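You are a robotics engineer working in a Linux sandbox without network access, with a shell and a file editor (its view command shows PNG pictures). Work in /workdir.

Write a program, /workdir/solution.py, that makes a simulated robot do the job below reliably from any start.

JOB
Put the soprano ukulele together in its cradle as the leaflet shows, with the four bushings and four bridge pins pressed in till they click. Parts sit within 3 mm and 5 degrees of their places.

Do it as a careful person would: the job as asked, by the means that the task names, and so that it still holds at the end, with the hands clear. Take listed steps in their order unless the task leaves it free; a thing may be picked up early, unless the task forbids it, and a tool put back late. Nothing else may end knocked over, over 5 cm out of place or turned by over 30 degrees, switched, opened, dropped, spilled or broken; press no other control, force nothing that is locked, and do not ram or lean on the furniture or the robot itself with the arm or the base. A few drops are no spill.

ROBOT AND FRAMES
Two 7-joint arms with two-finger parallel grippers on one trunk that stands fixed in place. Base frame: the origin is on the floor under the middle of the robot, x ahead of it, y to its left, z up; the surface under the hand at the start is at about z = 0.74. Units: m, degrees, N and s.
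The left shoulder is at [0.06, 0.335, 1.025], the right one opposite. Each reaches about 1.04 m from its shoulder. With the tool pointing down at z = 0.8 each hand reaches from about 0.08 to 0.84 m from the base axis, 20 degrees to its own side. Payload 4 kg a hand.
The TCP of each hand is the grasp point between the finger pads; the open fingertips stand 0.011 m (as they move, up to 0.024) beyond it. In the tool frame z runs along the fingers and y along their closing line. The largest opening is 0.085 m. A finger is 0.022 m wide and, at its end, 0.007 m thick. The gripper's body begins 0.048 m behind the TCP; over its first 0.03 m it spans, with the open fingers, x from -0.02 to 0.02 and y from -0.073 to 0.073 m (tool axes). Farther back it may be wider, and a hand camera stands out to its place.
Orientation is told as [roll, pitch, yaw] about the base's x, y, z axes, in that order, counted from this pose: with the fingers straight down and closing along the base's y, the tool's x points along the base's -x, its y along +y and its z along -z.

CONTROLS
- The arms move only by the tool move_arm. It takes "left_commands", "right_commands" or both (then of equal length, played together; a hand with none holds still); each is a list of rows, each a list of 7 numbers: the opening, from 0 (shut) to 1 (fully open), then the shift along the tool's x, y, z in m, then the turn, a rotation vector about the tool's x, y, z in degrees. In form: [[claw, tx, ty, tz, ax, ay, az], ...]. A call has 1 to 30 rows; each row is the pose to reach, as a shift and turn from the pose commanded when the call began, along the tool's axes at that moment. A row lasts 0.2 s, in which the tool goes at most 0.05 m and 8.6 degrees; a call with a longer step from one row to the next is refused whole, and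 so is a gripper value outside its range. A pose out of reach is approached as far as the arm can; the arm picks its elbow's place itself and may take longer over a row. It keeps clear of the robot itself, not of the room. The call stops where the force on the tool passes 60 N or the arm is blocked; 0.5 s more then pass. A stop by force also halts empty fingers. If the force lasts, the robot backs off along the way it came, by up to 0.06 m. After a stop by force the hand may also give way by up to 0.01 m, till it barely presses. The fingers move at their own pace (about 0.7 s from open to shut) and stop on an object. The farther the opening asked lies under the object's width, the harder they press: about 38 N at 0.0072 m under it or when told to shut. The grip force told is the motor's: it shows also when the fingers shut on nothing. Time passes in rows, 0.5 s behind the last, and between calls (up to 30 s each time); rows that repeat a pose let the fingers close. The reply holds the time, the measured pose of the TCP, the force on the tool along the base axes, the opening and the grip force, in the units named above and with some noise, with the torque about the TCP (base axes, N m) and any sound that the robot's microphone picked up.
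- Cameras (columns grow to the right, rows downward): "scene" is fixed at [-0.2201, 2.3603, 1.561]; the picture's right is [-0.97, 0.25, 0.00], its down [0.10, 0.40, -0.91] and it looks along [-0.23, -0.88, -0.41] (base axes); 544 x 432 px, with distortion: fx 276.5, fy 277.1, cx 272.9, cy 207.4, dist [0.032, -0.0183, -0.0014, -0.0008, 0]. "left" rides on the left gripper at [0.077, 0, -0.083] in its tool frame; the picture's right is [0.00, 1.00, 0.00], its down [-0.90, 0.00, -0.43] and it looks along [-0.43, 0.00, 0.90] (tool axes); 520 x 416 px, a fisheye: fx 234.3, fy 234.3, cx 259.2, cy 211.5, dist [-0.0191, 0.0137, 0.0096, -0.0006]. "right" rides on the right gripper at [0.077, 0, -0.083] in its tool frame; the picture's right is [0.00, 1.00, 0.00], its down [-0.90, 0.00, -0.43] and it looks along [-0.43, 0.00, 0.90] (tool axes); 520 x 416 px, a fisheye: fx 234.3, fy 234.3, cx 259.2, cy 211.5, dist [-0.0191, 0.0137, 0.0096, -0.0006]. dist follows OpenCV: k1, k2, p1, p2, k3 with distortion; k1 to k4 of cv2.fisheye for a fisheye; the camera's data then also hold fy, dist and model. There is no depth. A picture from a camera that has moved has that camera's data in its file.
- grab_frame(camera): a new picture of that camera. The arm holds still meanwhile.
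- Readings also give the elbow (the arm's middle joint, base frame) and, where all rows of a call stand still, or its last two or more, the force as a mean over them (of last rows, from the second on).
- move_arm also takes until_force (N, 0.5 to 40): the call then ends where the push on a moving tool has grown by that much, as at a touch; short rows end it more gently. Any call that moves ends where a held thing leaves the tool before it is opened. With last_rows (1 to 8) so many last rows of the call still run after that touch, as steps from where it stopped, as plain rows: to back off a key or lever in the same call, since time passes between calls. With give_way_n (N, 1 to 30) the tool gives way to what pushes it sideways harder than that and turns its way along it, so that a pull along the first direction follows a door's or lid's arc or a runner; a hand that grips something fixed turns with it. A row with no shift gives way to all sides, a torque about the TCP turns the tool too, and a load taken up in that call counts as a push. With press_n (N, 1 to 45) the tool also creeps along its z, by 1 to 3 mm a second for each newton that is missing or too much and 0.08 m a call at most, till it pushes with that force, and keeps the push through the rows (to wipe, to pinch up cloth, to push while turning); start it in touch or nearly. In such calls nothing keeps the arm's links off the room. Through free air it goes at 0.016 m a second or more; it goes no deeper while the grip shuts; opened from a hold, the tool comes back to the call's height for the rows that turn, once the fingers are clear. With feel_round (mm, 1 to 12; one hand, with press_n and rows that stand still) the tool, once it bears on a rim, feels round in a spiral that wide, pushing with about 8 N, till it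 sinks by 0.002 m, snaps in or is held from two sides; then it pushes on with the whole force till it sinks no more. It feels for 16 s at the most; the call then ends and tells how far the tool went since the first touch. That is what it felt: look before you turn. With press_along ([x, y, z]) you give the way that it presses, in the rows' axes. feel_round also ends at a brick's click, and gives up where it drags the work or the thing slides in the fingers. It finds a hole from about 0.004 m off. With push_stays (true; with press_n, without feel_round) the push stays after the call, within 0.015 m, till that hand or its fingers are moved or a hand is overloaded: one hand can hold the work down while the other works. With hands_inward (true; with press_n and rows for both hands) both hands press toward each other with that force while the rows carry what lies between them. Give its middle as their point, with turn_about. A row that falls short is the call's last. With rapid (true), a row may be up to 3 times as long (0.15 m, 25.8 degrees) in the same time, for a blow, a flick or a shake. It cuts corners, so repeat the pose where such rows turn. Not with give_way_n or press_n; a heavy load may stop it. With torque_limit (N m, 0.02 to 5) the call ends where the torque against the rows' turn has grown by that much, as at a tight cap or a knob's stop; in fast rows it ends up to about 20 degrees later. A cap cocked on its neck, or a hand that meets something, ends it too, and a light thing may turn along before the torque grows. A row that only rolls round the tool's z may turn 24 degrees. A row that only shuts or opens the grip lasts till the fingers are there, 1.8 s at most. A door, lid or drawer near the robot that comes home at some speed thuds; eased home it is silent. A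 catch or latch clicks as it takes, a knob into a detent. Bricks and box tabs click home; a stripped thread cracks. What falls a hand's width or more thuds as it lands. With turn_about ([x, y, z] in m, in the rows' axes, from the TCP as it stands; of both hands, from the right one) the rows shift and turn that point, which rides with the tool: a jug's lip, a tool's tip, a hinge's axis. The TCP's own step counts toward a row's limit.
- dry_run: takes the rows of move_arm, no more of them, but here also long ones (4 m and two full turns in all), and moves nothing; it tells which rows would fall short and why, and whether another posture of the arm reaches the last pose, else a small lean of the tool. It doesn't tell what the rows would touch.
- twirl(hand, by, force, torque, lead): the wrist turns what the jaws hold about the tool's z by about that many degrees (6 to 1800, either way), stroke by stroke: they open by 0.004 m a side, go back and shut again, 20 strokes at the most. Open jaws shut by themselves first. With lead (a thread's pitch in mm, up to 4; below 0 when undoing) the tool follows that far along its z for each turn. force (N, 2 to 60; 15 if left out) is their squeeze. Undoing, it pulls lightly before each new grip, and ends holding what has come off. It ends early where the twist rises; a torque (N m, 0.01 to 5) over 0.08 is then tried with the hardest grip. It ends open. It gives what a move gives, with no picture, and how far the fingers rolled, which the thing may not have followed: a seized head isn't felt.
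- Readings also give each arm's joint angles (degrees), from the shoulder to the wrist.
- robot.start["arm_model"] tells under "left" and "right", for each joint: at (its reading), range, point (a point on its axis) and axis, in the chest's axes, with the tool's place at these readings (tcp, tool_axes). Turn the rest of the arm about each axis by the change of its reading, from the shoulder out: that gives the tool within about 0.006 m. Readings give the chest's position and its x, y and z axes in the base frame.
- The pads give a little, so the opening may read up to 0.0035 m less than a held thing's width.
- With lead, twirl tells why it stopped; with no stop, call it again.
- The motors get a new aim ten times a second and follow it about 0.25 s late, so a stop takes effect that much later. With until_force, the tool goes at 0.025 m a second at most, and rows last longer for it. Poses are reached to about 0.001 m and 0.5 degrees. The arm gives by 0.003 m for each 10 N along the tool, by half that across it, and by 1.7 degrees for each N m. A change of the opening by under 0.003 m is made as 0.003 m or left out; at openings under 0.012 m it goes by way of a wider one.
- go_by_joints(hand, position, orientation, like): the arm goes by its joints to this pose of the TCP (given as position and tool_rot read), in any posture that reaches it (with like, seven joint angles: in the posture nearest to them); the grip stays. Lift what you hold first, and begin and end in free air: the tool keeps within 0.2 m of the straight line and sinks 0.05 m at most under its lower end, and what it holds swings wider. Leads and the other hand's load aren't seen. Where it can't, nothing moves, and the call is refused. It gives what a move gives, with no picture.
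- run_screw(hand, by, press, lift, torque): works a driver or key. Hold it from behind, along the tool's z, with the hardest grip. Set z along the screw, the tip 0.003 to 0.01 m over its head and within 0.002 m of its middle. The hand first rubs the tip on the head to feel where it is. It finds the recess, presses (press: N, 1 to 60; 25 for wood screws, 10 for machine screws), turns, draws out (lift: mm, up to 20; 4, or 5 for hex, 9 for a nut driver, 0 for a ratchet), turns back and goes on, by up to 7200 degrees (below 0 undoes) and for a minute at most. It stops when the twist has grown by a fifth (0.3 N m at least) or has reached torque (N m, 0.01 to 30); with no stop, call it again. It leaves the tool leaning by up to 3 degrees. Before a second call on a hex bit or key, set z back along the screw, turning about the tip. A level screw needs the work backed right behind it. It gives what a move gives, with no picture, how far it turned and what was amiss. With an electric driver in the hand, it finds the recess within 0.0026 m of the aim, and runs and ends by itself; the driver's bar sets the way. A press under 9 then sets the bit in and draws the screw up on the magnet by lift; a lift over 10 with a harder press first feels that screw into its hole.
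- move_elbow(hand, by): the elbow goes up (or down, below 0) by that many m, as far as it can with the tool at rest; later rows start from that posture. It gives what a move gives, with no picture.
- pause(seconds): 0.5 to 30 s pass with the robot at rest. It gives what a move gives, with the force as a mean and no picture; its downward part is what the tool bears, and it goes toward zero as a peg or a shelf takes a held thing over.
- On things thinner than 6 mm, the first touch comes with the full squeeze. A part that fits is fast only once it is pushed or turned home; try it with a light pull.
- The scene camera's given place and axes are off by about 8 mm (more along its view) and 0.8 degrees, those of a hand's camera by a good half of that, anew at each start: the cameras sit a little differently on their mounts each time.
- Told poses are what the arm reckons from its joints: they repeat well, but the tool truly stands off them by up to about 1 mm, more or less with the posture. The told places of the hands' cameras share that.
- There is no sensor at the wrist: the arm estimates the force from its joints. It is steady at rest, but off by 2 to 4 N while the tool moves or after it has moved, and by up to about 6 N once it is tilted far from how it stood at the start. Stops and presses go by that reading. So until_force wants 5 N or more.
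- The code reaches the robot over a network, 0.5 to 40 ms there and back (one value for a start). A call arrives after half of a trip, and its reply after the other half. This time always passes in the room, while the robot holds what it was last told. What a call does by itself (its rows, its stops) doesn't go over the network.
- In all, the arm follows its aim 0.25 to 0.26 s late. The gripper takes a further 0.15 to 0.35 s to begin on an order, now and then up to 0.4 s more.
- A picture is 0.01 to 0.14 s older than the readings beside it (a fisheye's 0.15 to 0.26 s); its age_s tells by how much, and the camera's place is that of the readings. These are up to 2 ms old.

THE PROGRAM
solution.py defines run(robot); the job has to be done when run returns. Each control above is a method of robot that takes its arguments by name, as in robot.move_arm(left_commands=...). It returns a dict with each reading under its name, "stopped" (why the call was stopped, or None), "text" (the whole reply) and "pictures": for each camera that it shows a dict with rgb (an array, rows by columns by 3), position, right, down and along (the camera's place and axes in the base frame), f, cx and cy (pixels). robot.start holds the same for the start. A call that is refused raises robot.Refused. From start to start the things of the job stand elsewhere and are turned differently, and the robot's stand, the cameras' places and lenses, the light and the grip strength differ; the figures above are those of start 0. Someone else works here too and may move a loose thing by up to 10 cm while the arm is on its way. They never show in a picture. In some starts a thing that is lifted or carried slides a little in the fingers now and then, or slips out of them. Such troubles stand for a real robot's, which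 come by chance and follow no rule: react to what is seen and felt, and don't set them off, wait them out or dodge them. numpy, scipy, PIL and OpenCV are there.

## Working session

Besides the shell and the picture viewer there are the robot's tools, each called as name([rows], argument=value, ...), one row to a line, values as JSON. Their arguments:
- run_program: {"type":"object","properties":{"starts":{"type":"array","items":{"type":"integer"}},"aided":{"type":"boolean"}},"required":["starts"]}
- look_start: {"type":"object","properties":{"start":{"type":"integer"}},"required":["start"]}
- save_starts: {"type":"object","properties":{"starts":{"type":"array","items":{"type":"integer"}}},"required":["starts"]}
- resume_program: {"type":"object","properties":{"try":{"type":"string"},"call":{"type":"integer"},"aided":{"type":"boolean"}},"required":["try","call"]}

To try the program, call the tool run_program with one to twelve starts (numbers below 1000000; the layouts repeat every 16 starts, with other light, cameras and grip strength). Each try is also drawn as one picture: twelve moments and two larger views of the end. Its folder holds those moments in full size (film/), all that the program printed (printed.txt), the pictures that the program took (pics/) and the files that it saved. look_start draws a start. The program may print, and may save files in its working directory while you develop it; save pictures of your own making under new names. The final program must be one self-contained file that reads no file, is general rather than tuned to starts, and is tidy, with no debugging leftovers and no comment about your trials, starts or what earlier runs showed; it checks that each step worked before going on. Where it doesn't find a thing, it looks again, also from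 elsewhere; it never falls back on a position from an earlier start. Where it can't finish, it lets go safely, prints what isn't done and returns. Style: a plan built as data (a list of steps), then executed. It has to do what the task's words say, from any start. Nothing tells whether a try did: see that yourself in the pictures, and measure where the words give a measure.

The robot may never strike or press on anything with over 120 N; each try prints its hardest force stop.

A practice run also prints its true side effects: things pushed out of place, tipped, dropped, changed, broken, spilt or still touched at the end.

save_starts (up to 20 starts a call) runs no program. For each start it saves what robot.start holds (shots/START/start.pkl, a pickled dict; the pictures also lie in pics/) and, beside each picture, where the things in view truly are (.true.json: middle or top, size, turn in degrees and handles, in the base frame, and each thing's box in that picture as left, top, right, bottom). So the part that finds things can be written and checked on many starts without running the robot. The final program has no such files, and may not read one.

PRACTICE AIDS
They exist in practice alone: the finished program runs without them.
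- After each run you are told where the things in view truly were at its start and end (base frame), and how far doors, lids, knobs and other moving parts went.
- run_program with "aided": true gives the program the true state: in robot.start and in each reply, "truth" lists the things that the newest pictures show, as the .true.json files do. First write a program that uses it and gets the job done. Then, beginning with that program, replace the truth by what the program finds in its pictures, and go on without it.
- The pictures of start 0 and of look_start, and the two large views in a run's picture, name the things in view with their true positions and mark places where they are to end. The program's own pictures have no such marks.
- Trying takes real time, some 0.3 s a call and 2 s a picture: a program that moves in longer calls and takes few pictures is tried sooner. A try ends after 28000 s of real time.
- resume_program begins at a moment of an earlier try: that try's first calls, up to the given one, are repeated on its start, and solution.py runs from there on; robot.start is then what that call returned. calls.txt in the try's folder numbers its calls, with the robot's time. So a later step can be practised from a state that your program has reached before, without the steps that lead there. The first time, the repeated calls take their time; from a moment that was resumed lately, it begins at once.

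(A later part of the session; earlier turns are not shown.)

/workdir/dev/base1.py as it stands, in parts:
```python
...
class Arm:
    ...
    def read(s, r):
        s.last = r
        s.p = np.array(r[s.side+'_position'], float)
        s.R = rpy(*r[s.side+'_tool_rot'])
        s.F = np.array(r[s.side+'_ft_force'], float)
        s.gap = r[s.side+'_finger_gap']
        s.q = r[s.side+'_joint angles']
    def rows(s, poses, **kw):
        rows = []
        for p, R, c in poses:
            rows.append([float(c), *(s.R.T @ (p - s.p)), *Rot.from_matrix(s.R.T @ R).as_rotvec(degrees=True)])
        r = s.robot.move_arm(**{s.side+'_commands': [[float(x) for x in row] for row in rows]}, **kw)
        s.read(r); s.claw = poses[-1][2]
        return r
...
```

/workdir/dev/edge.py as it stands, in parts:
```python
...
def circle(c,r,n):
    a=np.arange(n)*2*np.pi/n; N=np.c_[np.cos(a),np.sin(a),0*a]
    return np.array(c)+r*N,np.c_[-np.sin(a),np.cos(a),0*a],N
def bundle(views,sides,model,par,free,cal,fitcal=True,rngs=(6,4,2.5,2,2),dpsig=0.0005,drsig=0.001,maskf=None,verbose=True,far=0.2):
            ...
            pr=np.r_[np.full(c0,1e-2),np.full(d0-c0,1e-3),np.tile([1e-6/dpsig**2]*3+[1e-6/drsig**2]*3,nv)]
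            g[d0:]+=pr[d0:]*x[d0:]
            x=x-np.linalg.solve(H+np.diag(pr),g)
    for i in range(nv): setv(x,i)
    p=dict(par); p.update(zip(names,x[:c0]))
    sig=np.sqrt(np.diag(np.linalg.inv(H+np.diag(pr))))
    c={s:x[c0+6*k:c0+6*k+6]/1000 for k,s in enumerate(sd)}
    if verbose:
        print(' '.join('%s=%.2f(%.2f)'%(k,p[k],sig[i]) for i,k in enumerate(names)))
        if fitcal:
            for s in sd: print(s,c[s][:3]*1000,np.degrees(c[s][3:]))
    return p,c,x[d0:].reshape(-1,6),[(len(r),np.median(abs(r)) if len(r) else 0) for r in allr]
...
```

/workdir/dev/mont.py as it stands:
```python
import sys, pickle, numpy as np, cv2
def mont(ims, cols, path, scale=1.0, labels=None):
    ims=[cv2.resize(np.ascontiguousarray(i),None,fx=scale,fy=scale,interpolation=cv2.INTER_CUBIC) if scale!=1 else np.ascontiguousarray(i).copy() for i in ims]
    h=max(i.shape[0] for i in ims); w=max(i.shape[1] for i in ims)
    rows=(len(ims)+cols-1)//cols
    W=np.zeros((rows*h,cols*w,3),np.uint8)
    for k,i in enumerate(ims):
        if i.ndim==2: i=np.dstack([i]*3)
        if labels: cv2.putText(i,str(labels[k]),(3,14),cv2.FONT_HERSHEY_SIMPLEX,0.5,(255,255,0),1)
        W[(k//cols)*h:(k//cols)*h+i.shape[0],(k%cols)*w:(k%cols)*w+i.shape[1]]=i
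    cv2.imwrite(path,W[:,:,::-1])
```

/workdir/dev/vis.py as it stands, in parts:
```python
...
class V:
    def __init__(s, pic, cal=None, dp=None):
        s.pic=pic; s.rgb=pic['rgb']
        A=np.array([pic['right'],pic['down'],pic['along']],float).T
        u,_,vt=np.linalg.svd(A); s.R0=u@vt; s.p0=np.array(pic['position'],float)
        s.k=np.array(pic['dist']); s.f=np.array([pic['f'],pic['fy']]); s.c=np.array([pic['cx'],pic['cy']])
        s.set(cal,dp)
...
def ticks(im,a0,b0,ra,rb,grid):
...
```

```bash
mkdir -p /workdir/src && cd /workdir && cat > src/10_geometry.py <<'EOF'
from collections import namedtuple
from dataclasses import dataclass, field

import cv2
import numpy as np
from scipy import ndimage, optimize
from scipy.spatial.transform import Rotation


# ---------------------------------------------------------------- geometry

X, Y, Z = np.eye(3)


def pose(position=(0, 0, 0), rotation=np.eye(3)):
    T = np.eye(4)
    T[:3, :3], T[:3, 3] = rotation, position
    return T


def shift(x=0.0, y=0.0, z=0.0):
    return pose((x, y, z))


def turn(axis, degrees):
    """A turn about a unit axis through the origin."""
    a = np.radians(degrees)
    K = np.array([[0, -axis[2], axis[1]], [axis[2], 0, -axis[0]], [-axis[1], axis[0], 0]])
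    return pose(rotation=np.eye(3) + np.sin(a) * K + (1 - np.cos(a)) * K @ K)


def nudge(six):
    """The pose given by a shift and a rotation vector in degrees."""
    return pose(six[:3], Rotation.from_rotvec(six[3:6], degrees=True).as_matrix())


def as_six(T):
    return np.r_[T[:3, 3], Rotation.from_matrix(T[:3, :3]).as_rotvec(degrees=True)]


def inv(T):
    return pose(-T[:3, :3].T @ T[:3, 3], T[:3, :3].T)


def apply(T, points):
    return np.asarray(points, float) @ T[:3, :3].T + T[:3, 3]


def norm(vectors):
    return np.linalg.norm(vectors, axis=-1)


def unit(vectors):
    return vectors / (norm(vectors)[..., None] + 1e-12)


def angle_between(a, b):
    return np.degrees(np.arccos(np.clip(unit(a) @ unit(b), -1, 1)))


def heading(vector):
    return np.degrees(np.arctan2(vector[1], vector[0]))


def gap_between(A, B):
    """How far apart two poses are: (millimetres, degrees)."""
    six = as_six(inv(A) @ B)
    return norm(six[:3]), norm(six[3:])


def at_height(T, z):
    return shift(z=z - T[2, 3]) @ T


DOWN = turn(Y, 180)     # the tool pointing down, its camera on the robot's side
EOF
cat > src/20_vision.py <<'EOF'


# ---------------------------------------------------------------- pictures and edge fitting

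# Mixes of red, green and blue in which one material stands out from its surroundings.
GREY = (0.33, 0.34, 0.33)
RED = (1.0, 0.0, 0.0)
BONE = (0.0, 0.0, 1.0)
WOOD = (0.55, -1.0, 0.0)
BRASS = (-0.15, 1.0, -1.0)

# Kinds of edge: the mix rises or falls outward, or is a thin bright or dark line.
RISE, FALL, BRIGHT_LINE, DARK_LINE = 1, -1, 2, -2

Edges = namedtuple("Edges", "points along outward mix kind")
Solid = namedtuple("Solid", "corners mix kind", defaults=(None, FALL))


def fingertip(gap):
    """How far the fingertips stand beyond the TCP at an opening."""
    return np.sqrt(57.5 ** 2 - (gap / 2 - 5.5) ** 2) - 33.15


class View:
    """A picture from a hand's fisheye camera, with the place it was taken from."""

    def __init__(self, picture, hand):
        self.hand, self.gap = hand, hand.gap
        self.rgb = np.asarray(picture["rgb"], np.float32)
        axes = np.array([picture["right"], picture["down"], picture["along"]], float).T
        self.told = pose(np.array(picture["position"]) * 1000, Rotation.from_matrix(axes).as_matrix())
        self.focal = np.array([picture["f"], picture.get("fy", picture["f"])])
        self.centre = np.array([picture["cx"], picture["cy"]])
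        self.bend = np.r_[np.array(picture["dist"])[3::-1], 1]
        self.mixes = {}

    @property
    def tool(self):
        return self.told @ inv(self.hand.told_mount)

    @property
    def camera(self):
        return self.tool @ self.hand.mount

    def lens(self, points):
        """Pixels of points given in the camera's frame."""
        radius = norm(points[..., :2]) + 1e-9
        angle = np.arctan2(radius, points[..., 2])
        bent = angle * np.polyval(self.bend, angle ** 2)
        return points[..., :2] * (bent / radius)[..., None] * self.focal + self.centre

    def pixels(self, points):
        return self.lens(apply(inv(self.camera), points))

    def sees(self, points, rim=6):
        """Which points, in the camera's frame, lie in the picture and not behind the hand."""
        px = self.lens(points)
        height, width = self.rgb.shape[:2]
        seen = (points[..., 2] > 0) & (norm(px - self.centre) < width / 2 - rim)
        seen &= (px[..., 1] > rim) & (px[..., 1] < height - rim)
        eye = self.hand.mount[:3, 3]
        rays = points @ self.hand.mount[:3, :3].T + 1e-9
        tip, half = fingertip(self.gap), self.gap / 2
        blocks = [((-22, -78, -200), (22, 78, tip - 40))]
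        for inner, outer, reach in ((half + 0.3, half + 9, 0), (half + 8, half + 17, 5)):
            blocks += [((-12, inner, tip - 42), (10, outer, tip - reach)),
                       ((-12, -outer, tip - 42), (10, -inner, tip - reach))]
        for low, high in blocks:
            a, b = (np.array(low) - eye) / rays, (np.array(high) - eye) / rays
            enter, leave = np.minimum(a, b).max(-1), np.maximum(a, b).min(-1)
            seen &= (enter > leave) | (enter > 1)
        return seen

    def sample(self, mix, px):
        if mix not in self.mixes:
            mixed = (self.rgb * self.hand.balance) @ np.array(mix)
            self.mixes[mix] = cv2.GaussianBlur(mixed, (0, 0), 0.6)
        return ndimage.map_coordinates(self.mixes[mix], [px[..., 1], px[..., 0]], order=1, mode="nearest")

    def colours(self, points):
        """The colours at a grid of points of the room, and which of them are in sight."""
        local = apply(inv(self.camera), points)
        px = self.lens(local).astype(np.float32)
        colours = cv2.remap(self.rgb, px[..., 0], px[..., 1], cv2.INTER_LINEAR)
        return colours * self.hand.balance, self.sees(local)


@dataclass
class Shape:
    """What a thing looks like: convex solids give its outline, marks lie on its upper side."""
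    solids: list = field(default_factory=list)
    marks: list = field(default_factory=list)
    spacing: float = 2.0

    def edges(self, eye):
        """The edges that show from a point given in the shape's frame."""
        return (self.marks if eye[2] > 0 else []) + self.outline(eye)

    def outline(self, eye):
        if not self.solids:
            return []
        ahead = unit(unit(np.vstack([s.corners for s in self.solids]) - eye).mean(0))
        across = np.linalg.svd(ahead[None])[2][1:]

        def flat(points):
            return (points - eye) @ across.T / np.maximum((points - eye) @ ahead, 1)[:, None]

        rings = [s.corners[cv2.convexHull(np.float32(flat(s.corners) * 1000), returnPoints=False)[:, 0]]
                 for s in self.solids]
        found = []
        for solid, ring in zip(self.solids, rings):
            if solid.mix is None:
                continue
            sides = np.roll(ring, -1, 0) - ring
            ends = np.cumsum(norm(sides))
            spots = np.arange(self.spacing / 2, ends[-1], self.spacing)
            side = np.searchsorted(ends, spots)
            along = unit(sides[side])
            points = ring[side] + sides[side] - along * (ends[side] - spots)[:, None]
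            outward = unit(np.cross(along, points - eye))
            outward *= np.sign(((points - solid.corners.mean(0)) * outward).sum(1))[:, None]
            free = angle_sine(along, points - eye) > 0.35
            beside = flat(points + 0.6 * outward)
            for other in rings:
                if other is not ring:
                    free &= ~inside_convex(flat(other), beside)
            found.append(Edges(points[free], along[free], outward[free], solid.mix, solid.kind))
        return found


def angle_sine(a, b):
    return norm(np.cross(unit(a), unit(b)))


def inside_convex(ring, points):
    sides, to = np.roll(ring, -1, 0) - ring, points[:, None] - ring
    turns = sides[:, 0] * to[..., 1] - sides[:, 1] * to[..., 0]
    return (turns > 0).all(1) | (turns < 0).all(1)


def match_edges(view, shape, place, reach):
    """Pairs the visible edge points of a shape with the picture's edges within reach (pixels).

    place is the shape's pose in the camera's frame. Returns the points, the pixels found for
    them, the directions searched and weights, which are zero where there is no edge.
    """
    found = [(np.zeros((0, 3)), np.zeros((0, 2)), np.zeros((0, 2)), np.zeros(0))]
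    steps = np.arange(-reach - 2, reach + 2.01, 0.5)
    for edges in shape.edges(inv(place)[:3, 3]):
        seen = view.sees(apply(place, edges.points + 0.8 * edges.outward))
        if not seen.any():
            continue
        points = edges.points[seen]
        px, further, outside = (view.lens(apply(place, points + 0.1 * d))
                                for d in (0, edges.along[seen], edges.outward[seen]))
        tangent = unit(further - px)
        normal = tangent[:, ::-1] * (-1, 1)
        normal *= np.sign((normal * (outside - px)).sum(1))[:, None]
        line = px[:, None] + steps[:, None] * normal[:, None]
        profile = np.mean([view.sample(edges.mix, line + k * tangent[:, None]) for k in (-1, 0, 1)], 0)
        if abs(edges.kind) == 1:
            answer = (profile[:, 5:-1] - profile[:, 1:-5]) * edges.kind / 2
        else:
            answer = (2 * profile[:, 3:-3] - profile[:, 6:] - profile[:, :-6]) * edges.kind / 4
        before, middle, after = answer[:, :-2], answer[:, 1:-1], answer[:, 2:]
        merit = np.where((middle >= before) & (middle > after), middle, 0)
        merit = merit * np.exp(-0.5 * (steps[4:-4] / (0.8 * reach)) ** 2)
        best = np.arange(len(points)), merit.argmax(1)
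        a, b, c = before[best], middle[best], after[best]
        offset = steps[4:-4][best[1]] + 0.25 * np.clip((a - c) / np.minimum(a - 2 * b + c, -1e-6), -2, 2)
        weight = np.where(merit[best] > 1.2, np.minimum(b / 6, 1), 0)
        found.append((points, px + offset[:, None] * normal, normal, weight))
    return [np.concatenate(column) for column in zip(*found)]


def refine(sights, spread, reaches):
    """Finds the parameters, near zero, that lay shapes onto the edges in their pictures.

    sights are (view, shape, place), place giving the shape's pose in the camera's frame for some
    parameters; spread says how far each parameter is expected from zero. Returns the parameters
    and, for each sight, how many edge points were in view and how many of them fit.
    """
    spread = np.maximum(np.array(spread, float), 1e-4)
    x, loose = np.zeros(len(spread)), np.flatnonzero(spread > 1e-3)

    def misfits(x):
        return [((view.lens(apply(place(x), points)) - px) * normal).sum(1)
                for (view, _, place), (points, px, normal, _) in zip(sights, matches)]

    for reach in reaches:
        matches = [match_edges(view, shape, place(x), reach) for view, shape, place in sights]
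        strength = np.concatenate([m[3] for m in matches])
        misfit = np.concatenate(misfits(x))
        slopes = np.zeros((len(misfit), len(x)))
        for k in loose:
            slopes[:, k] = (np.concatenate(misfits(x + 0.01 * np.eye(len(x))[k])) - misfit) / 0.01
        step = np.zeros(len(x))
        for width in (0.8, 0.5, 0.3, 0.25, 0.25):
            weight = 3 * strength / (1 + ((misfit + slopes @ step) / (width * reach)) ** 2) ** 2
            step = -np.linalg.solve(slopes.T @ (weight[:, None] * slopes) + np.diag(spread ** -2),
                                    slopes.T @ (weight * misfit) + x / spread ** 2)
        x = x + step
    return x, [(len(r), float((m[3] * (abs(r) < 0.8)).sum())) for r, m in zip(misfits(x), matches)]


Fit = namedtuple("Fit", "pose score")
NEAR, WIDE = (3, 2, 2), (8, 6, 4, 3, 2, 2)


def fit(views, shape, guess, spread, reaches=WIDE, pivot=(0, 0, 0)):
    """The pose of a shape near a guess, and the share of its edges that the pictures confirm.

    spread holds the doubt in the guess: shifts along the shape's axes, then turns about them
    through the pivot.
    """
    def placed(x):
        return guess @ pose(pivot) @ nudge(x) @ inv(pose(pivot))

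    sights = [(view, shape, lambda x, room=inv(view.camera): room @ placed(x)) for view in views]
    x, counts = refine(sights, spread, reaches)
    seen, fitting = np.sum(counts, 0)
    return Fit(placed(x), fitting / max(seen, 16))
EOF
cat > dev/devtools.py <<'EOF'
import sys, glob, pickle, numpy as np, cv2
sys.path.insert(0,'/workdir/dev')
from mont import mont
np.set_printoptions(precision=2,suppress=True,linewidth=170)
def load(upto='99'):
    src=''.join(open(f).read() for f in sorted(glob.glob('/workdir/src/[0-9]*.py')) if f.split('/')[-1][:2]<=upto)
    import types; m=types.ModuleType('sol'); sys.modules['sol']=m; exec(compile(src,'sol','exec'),m.__dict__); return m
def overlay(m,view,items,sc=3,pad=12,box=None,gamma=0.7,size=None):
    pts=[]
    for shape,T in items:
        place=m.inv(view.camera)@T
        for e in shape.edges(m.inv(place)[:3,3]):
            if len(e.points)==0: continue
            L=m.apply(place,e.points); pts.append(view.lens(L)[view.sees(L)])
    px=np.vstack(pts) if pts else np.zeros((0,2))
    if box is None and len(px)==0: box=(0,0,519,415)
    if box is None: lo=np.maximum(px.min(0)-pad,0).astype(int); hi=np.minimum(px.max(0)+pad,[519,415]).astype(int)
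    else: lo,hi=np.array(box[:2]),np.array(box[2:])
    if size: sc=size/max(hi-lo)
    im=cv2.resize((255*(view.rgb[lo[1]:hi[1],lo[0]:hi[0]]/255.)**gamma).astype(np.uint8),None,fx=sc,fy=sc,interpolation=cv2.INTER_CUBIC)
    for q in ((px-lo+0.5)*sc-0.5): cv2.circle(im,(int(round(q[0]*16)),int(round(q[1]*16))),9,(0,255,255),-1,cv2.LINE_AA,4)
    return im
class FakeHand:
    def __init__(s,m,cal=None):
        s.told_mount=m.pose((76.8,0,-83),np.array([[0,1,0],[-0.90259,0,-0.43051],[-0.43051,0,0.90259]]).T)
        s.mount=s.told_mount@m.nudge(np.r_[cal[:3]*1000,np.degrees(cal[3:])]) if cal is not None else s.told_mount
        s.gap=85.; s.balance=np.ones(3)
def survey(m):
    S=pickle.load(open('/workdir/runs/004_start3/survey.pkl','rb')); p,c,dp=pickle.load(open('/workdir/dev/geo3.pkl','rb'))
    H={k:FakeHand(m,c[k]) for k in c}; D={}
    for s in S:
        H[s['side']].gap=s['gap']*1000; v=m.View(s['pic'],H[s['side']]); D[s['name']]=v
        if s['name'] in dp: v.told=m.pose(dp[s['name']][:3])@v.told@m.nudge(np.r_[0,0,0,np.degrees(dp[s['name']][3:]/1000)])
    return D
def shapefit(m,views,make,par,free,reaches=(4,3,2,2,2),verbose=True,sig=3):
    """make(par)->(shape,T); shape parameters by re-matching: point motion from solids' corners is approximated by nearest outline"""
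    par=dict(par)
    for reach in reaches:
        shape,T=make(par); rows=[]; rs=[]; ws=[]
        alts=[make({**par,k:par[k]+0.05}) for k in free]
        for v in views:
            place=m.inv(v.camera)@T
            P,q,n,w=m.match_edges(v,shape,place,reach)
            if len(P)==0: continue
            px=v.lens(m.apply(place,P)); r=((px-q)*n).sum(1); J=[]
            for sh,T2 in alts:
                pl=m.inv(v.camera)@T2; E=sh.edges(m.inv(pl)[:3,3])
                P2=v.lens(m.apply(pl,np.vstack([e.points for e in E])))
                k=np.linalg.norm(px[:,None]-P2[None],axis=2).argmin(1); d=((P2[k]-px)*n).sum(1)
                J.append(np.where(abs(d)<0.4,d,0)/0.05)
            rows.append(np.array(J).T); rs.append(r); ws.append(w)
        J=np.vstack(rows); r=np.concatenate(rs); w0=np.concatenate(ws); st=np.zeros(len(free))
        for wd in (0.8,0.5,0.3,0.25):
            w=3*w0/(1+((r+J@st)/(wd*reach))**2)**2; H=J.T@(w[:,None]*J)+np.eye(len(free))/sig**2
            st=-np.linalg.solve(H,J.T@(w*r))
        for k,s in zip(free,st): par[k]+=s
    sg=np.sqrt(np.diag(np.linalg.inv(H)))
    if verbose: print(' '.join('%s=%.2f(%.2f)'%(k,par[k],s) for k,s in zip(free,sg)),'n',len(r),'score %.2f'%((w0*(abs(r)<0.8)).sum()/len(r)))
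    return par
EOF
cat > dev/t.py <<'EOF'
from devtools import *
m=load('20'); D=survey(m)
from sol import *
def rev(profile,at=(0,0,0),n=24):
    a=np.arange(n)*2*np.pi/n
    return np.array([[r*np.cos(t),r*np.sin(t),z] for r,z in profile for t in a])+at
N=pose((727.5,-47.5,792.9),turn(Z,0.07)[:3,:3])
def posts(p):
    S=[Solid(rev([(p['r'],-4),(p['r'],p['h1']),(p['r2'],p['h'])],(s*p[u]+p['o'],p[v],0)),WOOD,RISE) for s in(-1,1) for u,v in(('u0','v0'),('u1','v1'))]
    return Shape(S,spacing=1.0),N
vs=[D[n] for n in('R_head0','R_head1','R_necklow1','R_head90','R_head180','R_nut90','R_nut0','R_nutlow','R_neck90')]
p=dict(r=2.4,r2=1.6,h1=9,h=12,u0=14.5,u1=14.5,v0=-211,v1=-241,o=0)
p=shapefit(m,vs,posts,p,['u0','u1','v0','v1','o']); p=shapefit(m,vs,posts,p,list(p))
ims=[overlay(m,D[n],[posts(p)],size=400) for n in('R_necklow1','R_head90','R_head180')]
def dow(p):
    return Shape([Solid(rev([(p['r'],0),(p['r'],p['h']-1),(p['r']-0.7,p['h'])],(p['o'],p[v],0)),WOOD,RISE) for v in('v0','v1')],spacing=0.7),N
vs=[D[n] for n in('R_neck1','R_neck2','R_neck3','R_necklow3','R_necklow2','R_heel90','R_neck90')]
p=shapefit(m,vs,dow,dict(r=1.6,h=4,o=0,v0=-27,v1=-93.6),['r','h','o','v0','v1'])
B=pose((582.2,60.2,808.4),turn(Z,0.08)[:3,:3])
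def dow2(p):
    return Shape([Solid(rev([(p['r'],0),(p['r'],p['h']-1),(p['r']-0.7,p['h'])],(s*p['u'],p['v'],0)),(-0.55,0,1),FALL) for s in(-1,1)],spacing=0.7),B
vs=[D[n] for n in('L_holes0','L_holes1','L_holes90','L_holes180','L_holes270','L_holes90low')]
p=shapefit(m,vs,dow2,dict(r=1.6,h=8,u=31,v=107),['r','h','u','v'])
ims.append(overlay(m,D['L_holes90low'],[dow2(p)],size=400))
def bush(p):
    S=[]
    for x,y in [(0,0),(30,-45),(60,0),(90,-45)]:
        S+=[Solid(rev([(p['r'],0),(p['r'],-6)],(x,y,0)),BRASS),Solid(rev([(p['R'],-p['h']),(p['R'],-p['h']+p['t'])],(x,y,0)),BRASS)]
    return Shape(S,spacing=1),shift(p['x'],p['y'],p['z'])
vs=[D[n] for n in('R_bush0','R_bush1','R_bushlow','R_nutlow','R_bush90','R_bush180','R_necklow1')]
p=dict(r=5.3,R=6.2,h=7,t=1.2,x=530,y=-330.4,z=768.2); p=shapefit(m,vs,bush,p,list(p))
def rect(a,b,mix=BONE):
    E=[]; c=np.array([[a,-b,0],[a,b,0],[-a,b,0],[-a,-b,0]])
    for i in range(4):
        A,Bq=c[i],c[(i+1)%4]; t=unit(Bq-A); n=int(12 if i%2 else 3); s=np.linspace(0.25 if n==3 else .06,.75 if n==3 else .94,n)[:,None]
        E.append(Edges(A+s*(Bq-A),np.tile(t,(n,1)),np.tile(np.cross(t,Z),(n,1)),mix,FALL))
    return E
def bar(p): return Shape(marks=rect(p['a'],p['b'])),shift(p['x'],p['y'],p['z'])@turn(Z,p['yaw'])
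p=dict(a=17,b=2.5,x=725,y=-365.4,z=772,yaw=0); shapefit(m,[D[n] for n in('R_nut0','R_nut90','R_head0','R_head180','R_necklow1','R_nutlow')],bar,p,list(p))
p=dict(a=27,b=1.5,x=559.5,y=259.6,z=771,yaw=0); shapefit(m,[D[n] for n in('L_saddle0','L_saddle90','L_saddle270','L_holes1','L_holes180')],bar,p,list(p))
def pin(p):
    r=p['r']; ball=[(r*np.cos(t),r*np.sin(t)*p['e']) for t in np.radians(np.arange(-75,91,15))]
    S=[Solid(rev(ball),BONE),Solid(rev([(p['c'],-p['cz']),(p['c'],-p['cz']+1)]),BONE),Solid(rev([(p['s'],-3),(p['s'],-p['L']+p['tl']),(p['t'],-p['L'])]),BONE)]
    return Shape(S,spacing=0.8),shift(p['x'],p['y'],p['z'])@turn(Z,p['yaw'])@turn(Y,p['tilt'])
p=dict(r=3.5,e=1,c=3,cz=5.5,s=1.8,t=1.2,tl=3,L=21.5,x=459,y=355,z=743.5,yaw=-62,tilt=83)
vs=[D[n] for n in('L_pins1','L_pins0','L_saddle0','L_pins90')]
ims+=[overlay(m,D['L_pins1'],[pin(p)],size=400,pad=25)]
mont(ims,5,'v/a.png')
EOF
python3 dev/t.py
```

```text
u0=16.44(0.07) u1=16.72(0.06) v0=-207.80(0.06) v1=-242.96(0.06) o=-0.08(0.05) n 1072 score 0.25
r=2.64(0.03) r2=2.44(0.06) h1=10.71(0.08) h=11.44(0.08) u0=16.24(0.06) u1=16.38(0.05) v0=-207.77(0.05) v1=-243.00(0.05) o=0.03(0.04) n 1140 score 0.35
r=1.79(0.03) h=5.61(0.07) o=0.09(0.04) v0=-26.38(0.05) v1=-93.18(0.05) n 378 score 0.93
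r=1.56(0.04) h=8.27(0.16) u=30.96(0.05) v=107.03(0.04) n 319 score 0.60
r=5.79(0.02) R=6.67(0.02) h=6.84(0.08) t=1.60(0.15) x=530.00(0.02) y=-330.41(0.02) z=768.23(0.06) n 1218 score 0.90
a=17.05(0.09) b=2.43(0.04) x=724.72(0.09) y=-365.20(0.04) z=772.08(0.09) yaw=0.07(0.25) n 180 score 0.98
a=26.61(0.09) b=1.43(0.05) x=558.75(0.09) y=259.10(0.05) z=770.98(0.08) yaw=-0.06(0.18) n 150 score 0.83
```

View /workdir/v/a.png

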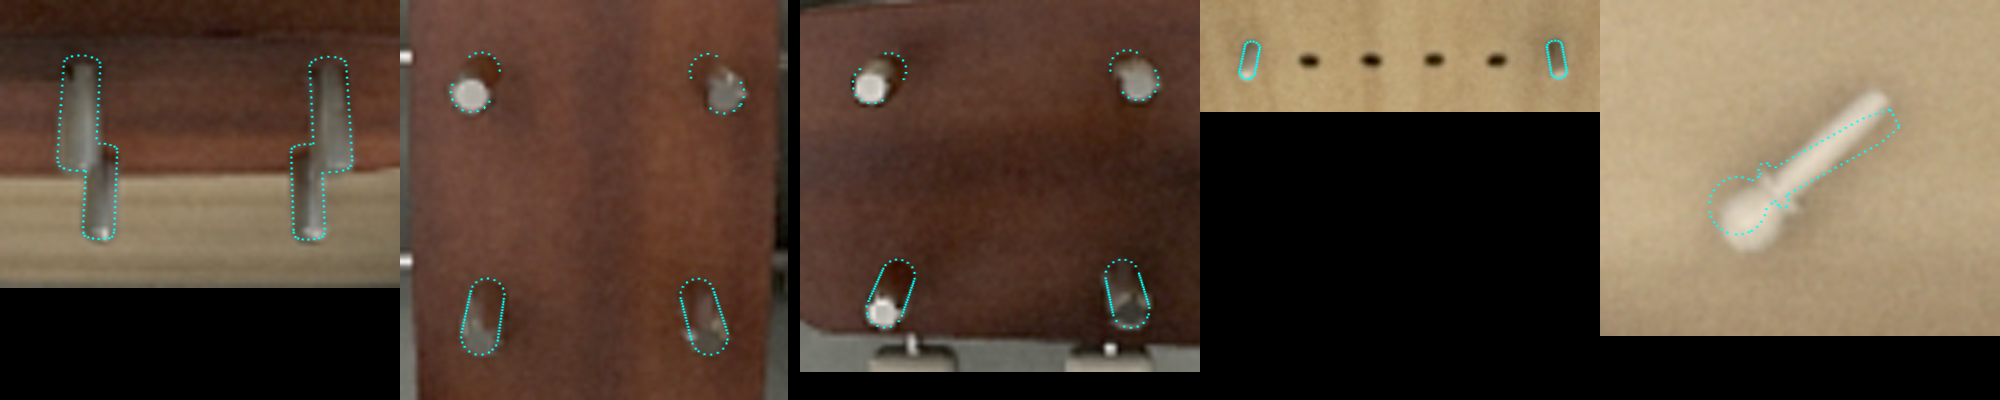

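```bash
cd /workdir; cat > dev/t.py <<'EOF'
from devtools import *
m=load('20'); D=survey(m)
from sol import *
from vis import ticks
def rev(profile,at=(0,0,0),n=24):
    a=np.arange(n)*2*np.pi/n
    return np.array([[r*np.cos(t),r*np.sin(t),z] for r,z in profile for t in a])+at
def pin(p):
    r=p['r']; ball=[(r*np.cos(t),r*np.sin(t)*p['e']) for t in np.radians(np.arange(-75,91,15))]
    S=[Solid(rev(ball),BONE),Solid(rev([(p['c'],-p['cz']),(p['c'],-p['cz']+p['ct'])]),BONE),Solid(rev([(p['s'],-3),(p['s2'],-p['L']+p['tl']),(p['t'],-p['L'])]),BONE)]
    return Shape(S,spacing=0.6),shift(p['x'],p['y'],p['z'])@turn(Z,p['yaw'])@turn(Y,p['tilt'])
p=dict(r=3.5,e=1,c=3,cz=5.5,ct=1,s=1.8,s2=1.8,t=1.2,tl=3,L=21.5,x=461,y=355.5,z=743.5,yaw=-48,tilt=83)
vs=[D[n] for n in('L_pins1','L_pins0','L_saddle0')]
p=shapefit(m,vs,pin,p,['x','y','yaw'],reaches=(6,4,3)); p=shapefit(m,vs,pin,p,['x','y','yaw','z','r','e','c','cz','s','s2','t','tl','L'])
ims=[overlay(m,D['L_pins1'],[pin(p)],size=400,pad=8)]
p.update(x=655,y=342,z=756.5,yaw=178)
vs=[D[n] for n in('L_bridge0','L_bridgelow','L_bridge90')]
v=D['L_bridge0']; 
def hit(v,px,z):
    f=lambda q: v.pixels(np.array([q[0],q[1],z]))-px
    return optimize.least_squares(f,v.camera[:2,3]).x
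a=hit(v,np.array([40+(855-506)/1.15,38/1.15]),756.5); b=hit(v,np.array([40+(848-506)/1.15,78/1.15]),754.5); p.update(x=a[0],y=a[1],yaw=heading(a-b))
p=shapefit(m,vs,pin,p,['x','y','yaw'],reaches=(6,4,3)); p=shapefit(m,vs,pin,p,['x','y','yaw','z','tilt','r','e','c','cz','s','s2','t','tl','L'])
ims+=[overlay(m,D[n],[pin(p)],size=400,pad=8) for n in('L_bridge0','L_bridgelow')]
# body outline
B=pose((582.2,60.2,808.4),turn(Z,0.08)[:3,:3])
vv=np.arange(-80,170,0.25); uu=np.arange(0,95,0.25)
acc=[]
for n,s in (('L_mort',1),('L_rose',1),('L_holes1',1),('L_holes0',1),('R_mort0',1),('R_mort90b',1),('R_mort90b',-1),('L_holes90',1),('L_holes90',-1),('L_holes180',-1),('L_holes270',1),('L_holes270',-1)):
    G=np.stack(np.broadcast_arrays(s*uu[:,None],vv[None],0),-1); c,ok=D[n].colours(apply(B,G)); ok&=norm(apply(B,G)-D[n].camera[:3,3])<170
    acc.append(np.where(ok,c[...,0],np.nan))
import warnings; warnings.simplefilter('ignore')
M=np.nan_to_num(np.nanmedian(acc,0))
cs=cv2.findContours((ndimage.binary_fill_holes(np.vstack([M[::-1],M])>125)).astype(np.uint8),cv2.RETR_EXTERNAL,cv2.CHAIN_APPROX_NONE)[0]
c=max(cs,key=len)[:,0]; P=np.c_[(c[:,1]-len(uu)+0.5)*0.25,c[:,0]*0.25-80]; P=P[P[:,0]>0]
print([ (round(v),round(float(P[abs(P[:,1]-v)<0.3][:,0].max()),1)) for v in(-70,-65,-55,-45,-30,-15,0,10,20,30,45,60,75,90,105,120,135,145,153,158)])
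print([(u,float(P[abs(P[:,0]-u)<0.3][:,1].min()),float(P[abs(P[:,0]-u)<0.3][:,1].max())) for u in (3,8,10,15,20,30,40)])
im=np.dstack([M.astype(np.uint8)]*3).copy(); ticks(im,-0.08,0,0.00025,0.00025,0.02); 
def orth(n,x0,x1,y0,y1,z,res,g=0.6):
    G=np.stack(np.broadcast_arrays(np.arange(x0,x1,res)[:,None],np.arange(y0,y1,res)[None],z),-1); c,ok=D[n].colours(G)
    im=(255*(c/255)**g).astype(np.uint8); ticks(im,y0/1000,x0/1000,res/1000,res/1000,0.02); return im
mont(ims,3,'v/a.png'); a=cv2.imread('v/a.png')
W=np.zeros((1200,2000,3),np.uint8); W[:400,:1200]=a; W[:400,1200:1600]=orth('R_mort0',562,602,-22,18,808.4,0.1)[:,:,::-1];W[:400,1600:]=orth('R_neck3',708,748,-62,-22,792.9,0.1)[:,:,::-1]
W[400:,:1000]=orth('R_over',470,790,-420,-20,775,0.4)[:,:,::-1]; W[400:,1000:]=orth('L_over',470,790,-20,380,765,0.4)[:,:,::-1]
cv2.imwrite('v/a.png',W)
EOF
python3 dev/t.py
```

```text
x=460.97(0.07) y=356.39(0.06) yaw=-47.33(0.32) n 116 score 0.86
x=459.68(0.35) y=357.06(0.18) yaw=-47.33(0.30) z=747.29(1.16) r=3.25(0.09) e=1.10(0.07) c=2.68(0.13) cz=5.05(0.17) s=1.64(0.12) s2=1.64(0.09) t=0.90(0.21) tl=3.29(0.54) L=21.10(0.27) n 105 score 0.97
x=639.73(0.07) y=346.23(0.05) yaw=171.65(0.25) n 328 score 0.62
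x=640.42(0.12) y=345.57(0.06) yaw=171.11(0.37) z=757.71(0.12) tilt=85.29(0.80) r=3.52(0.06) e=1.15(0.06) c=2.99(0.08) cz=4.67(0.17) s=1.87(0.09) s2=1.52(0.07) t=0.88(0.16) tl=2.84(0.68) L=21.08(0.27) n 334 score 0.86
[(-70, 29.1), (-65, 42.1), (-55, 41.4), (-45, 41.4), (-30, 61.1), (-15, 58.6), (0, 53.6), (10, 50.9), (20, 50.1), (30, 52.1), (45, 59.6), (60, 69.4), (75, 77.4), (90, 83.4), (105, 84.1), (120, 82.1), (135, 74.6), (145, 65.1), (153, 52.4), (158, 34.4)]
[(3, -58.25, 160.5), (8, -72.25, 160.25), (10, -72.0, 160.25), (15, -72.0, 160.0), (20, -71.5, 159.75), (30, -69.5, 158.25), (40, -66.25, 156.25)]
```

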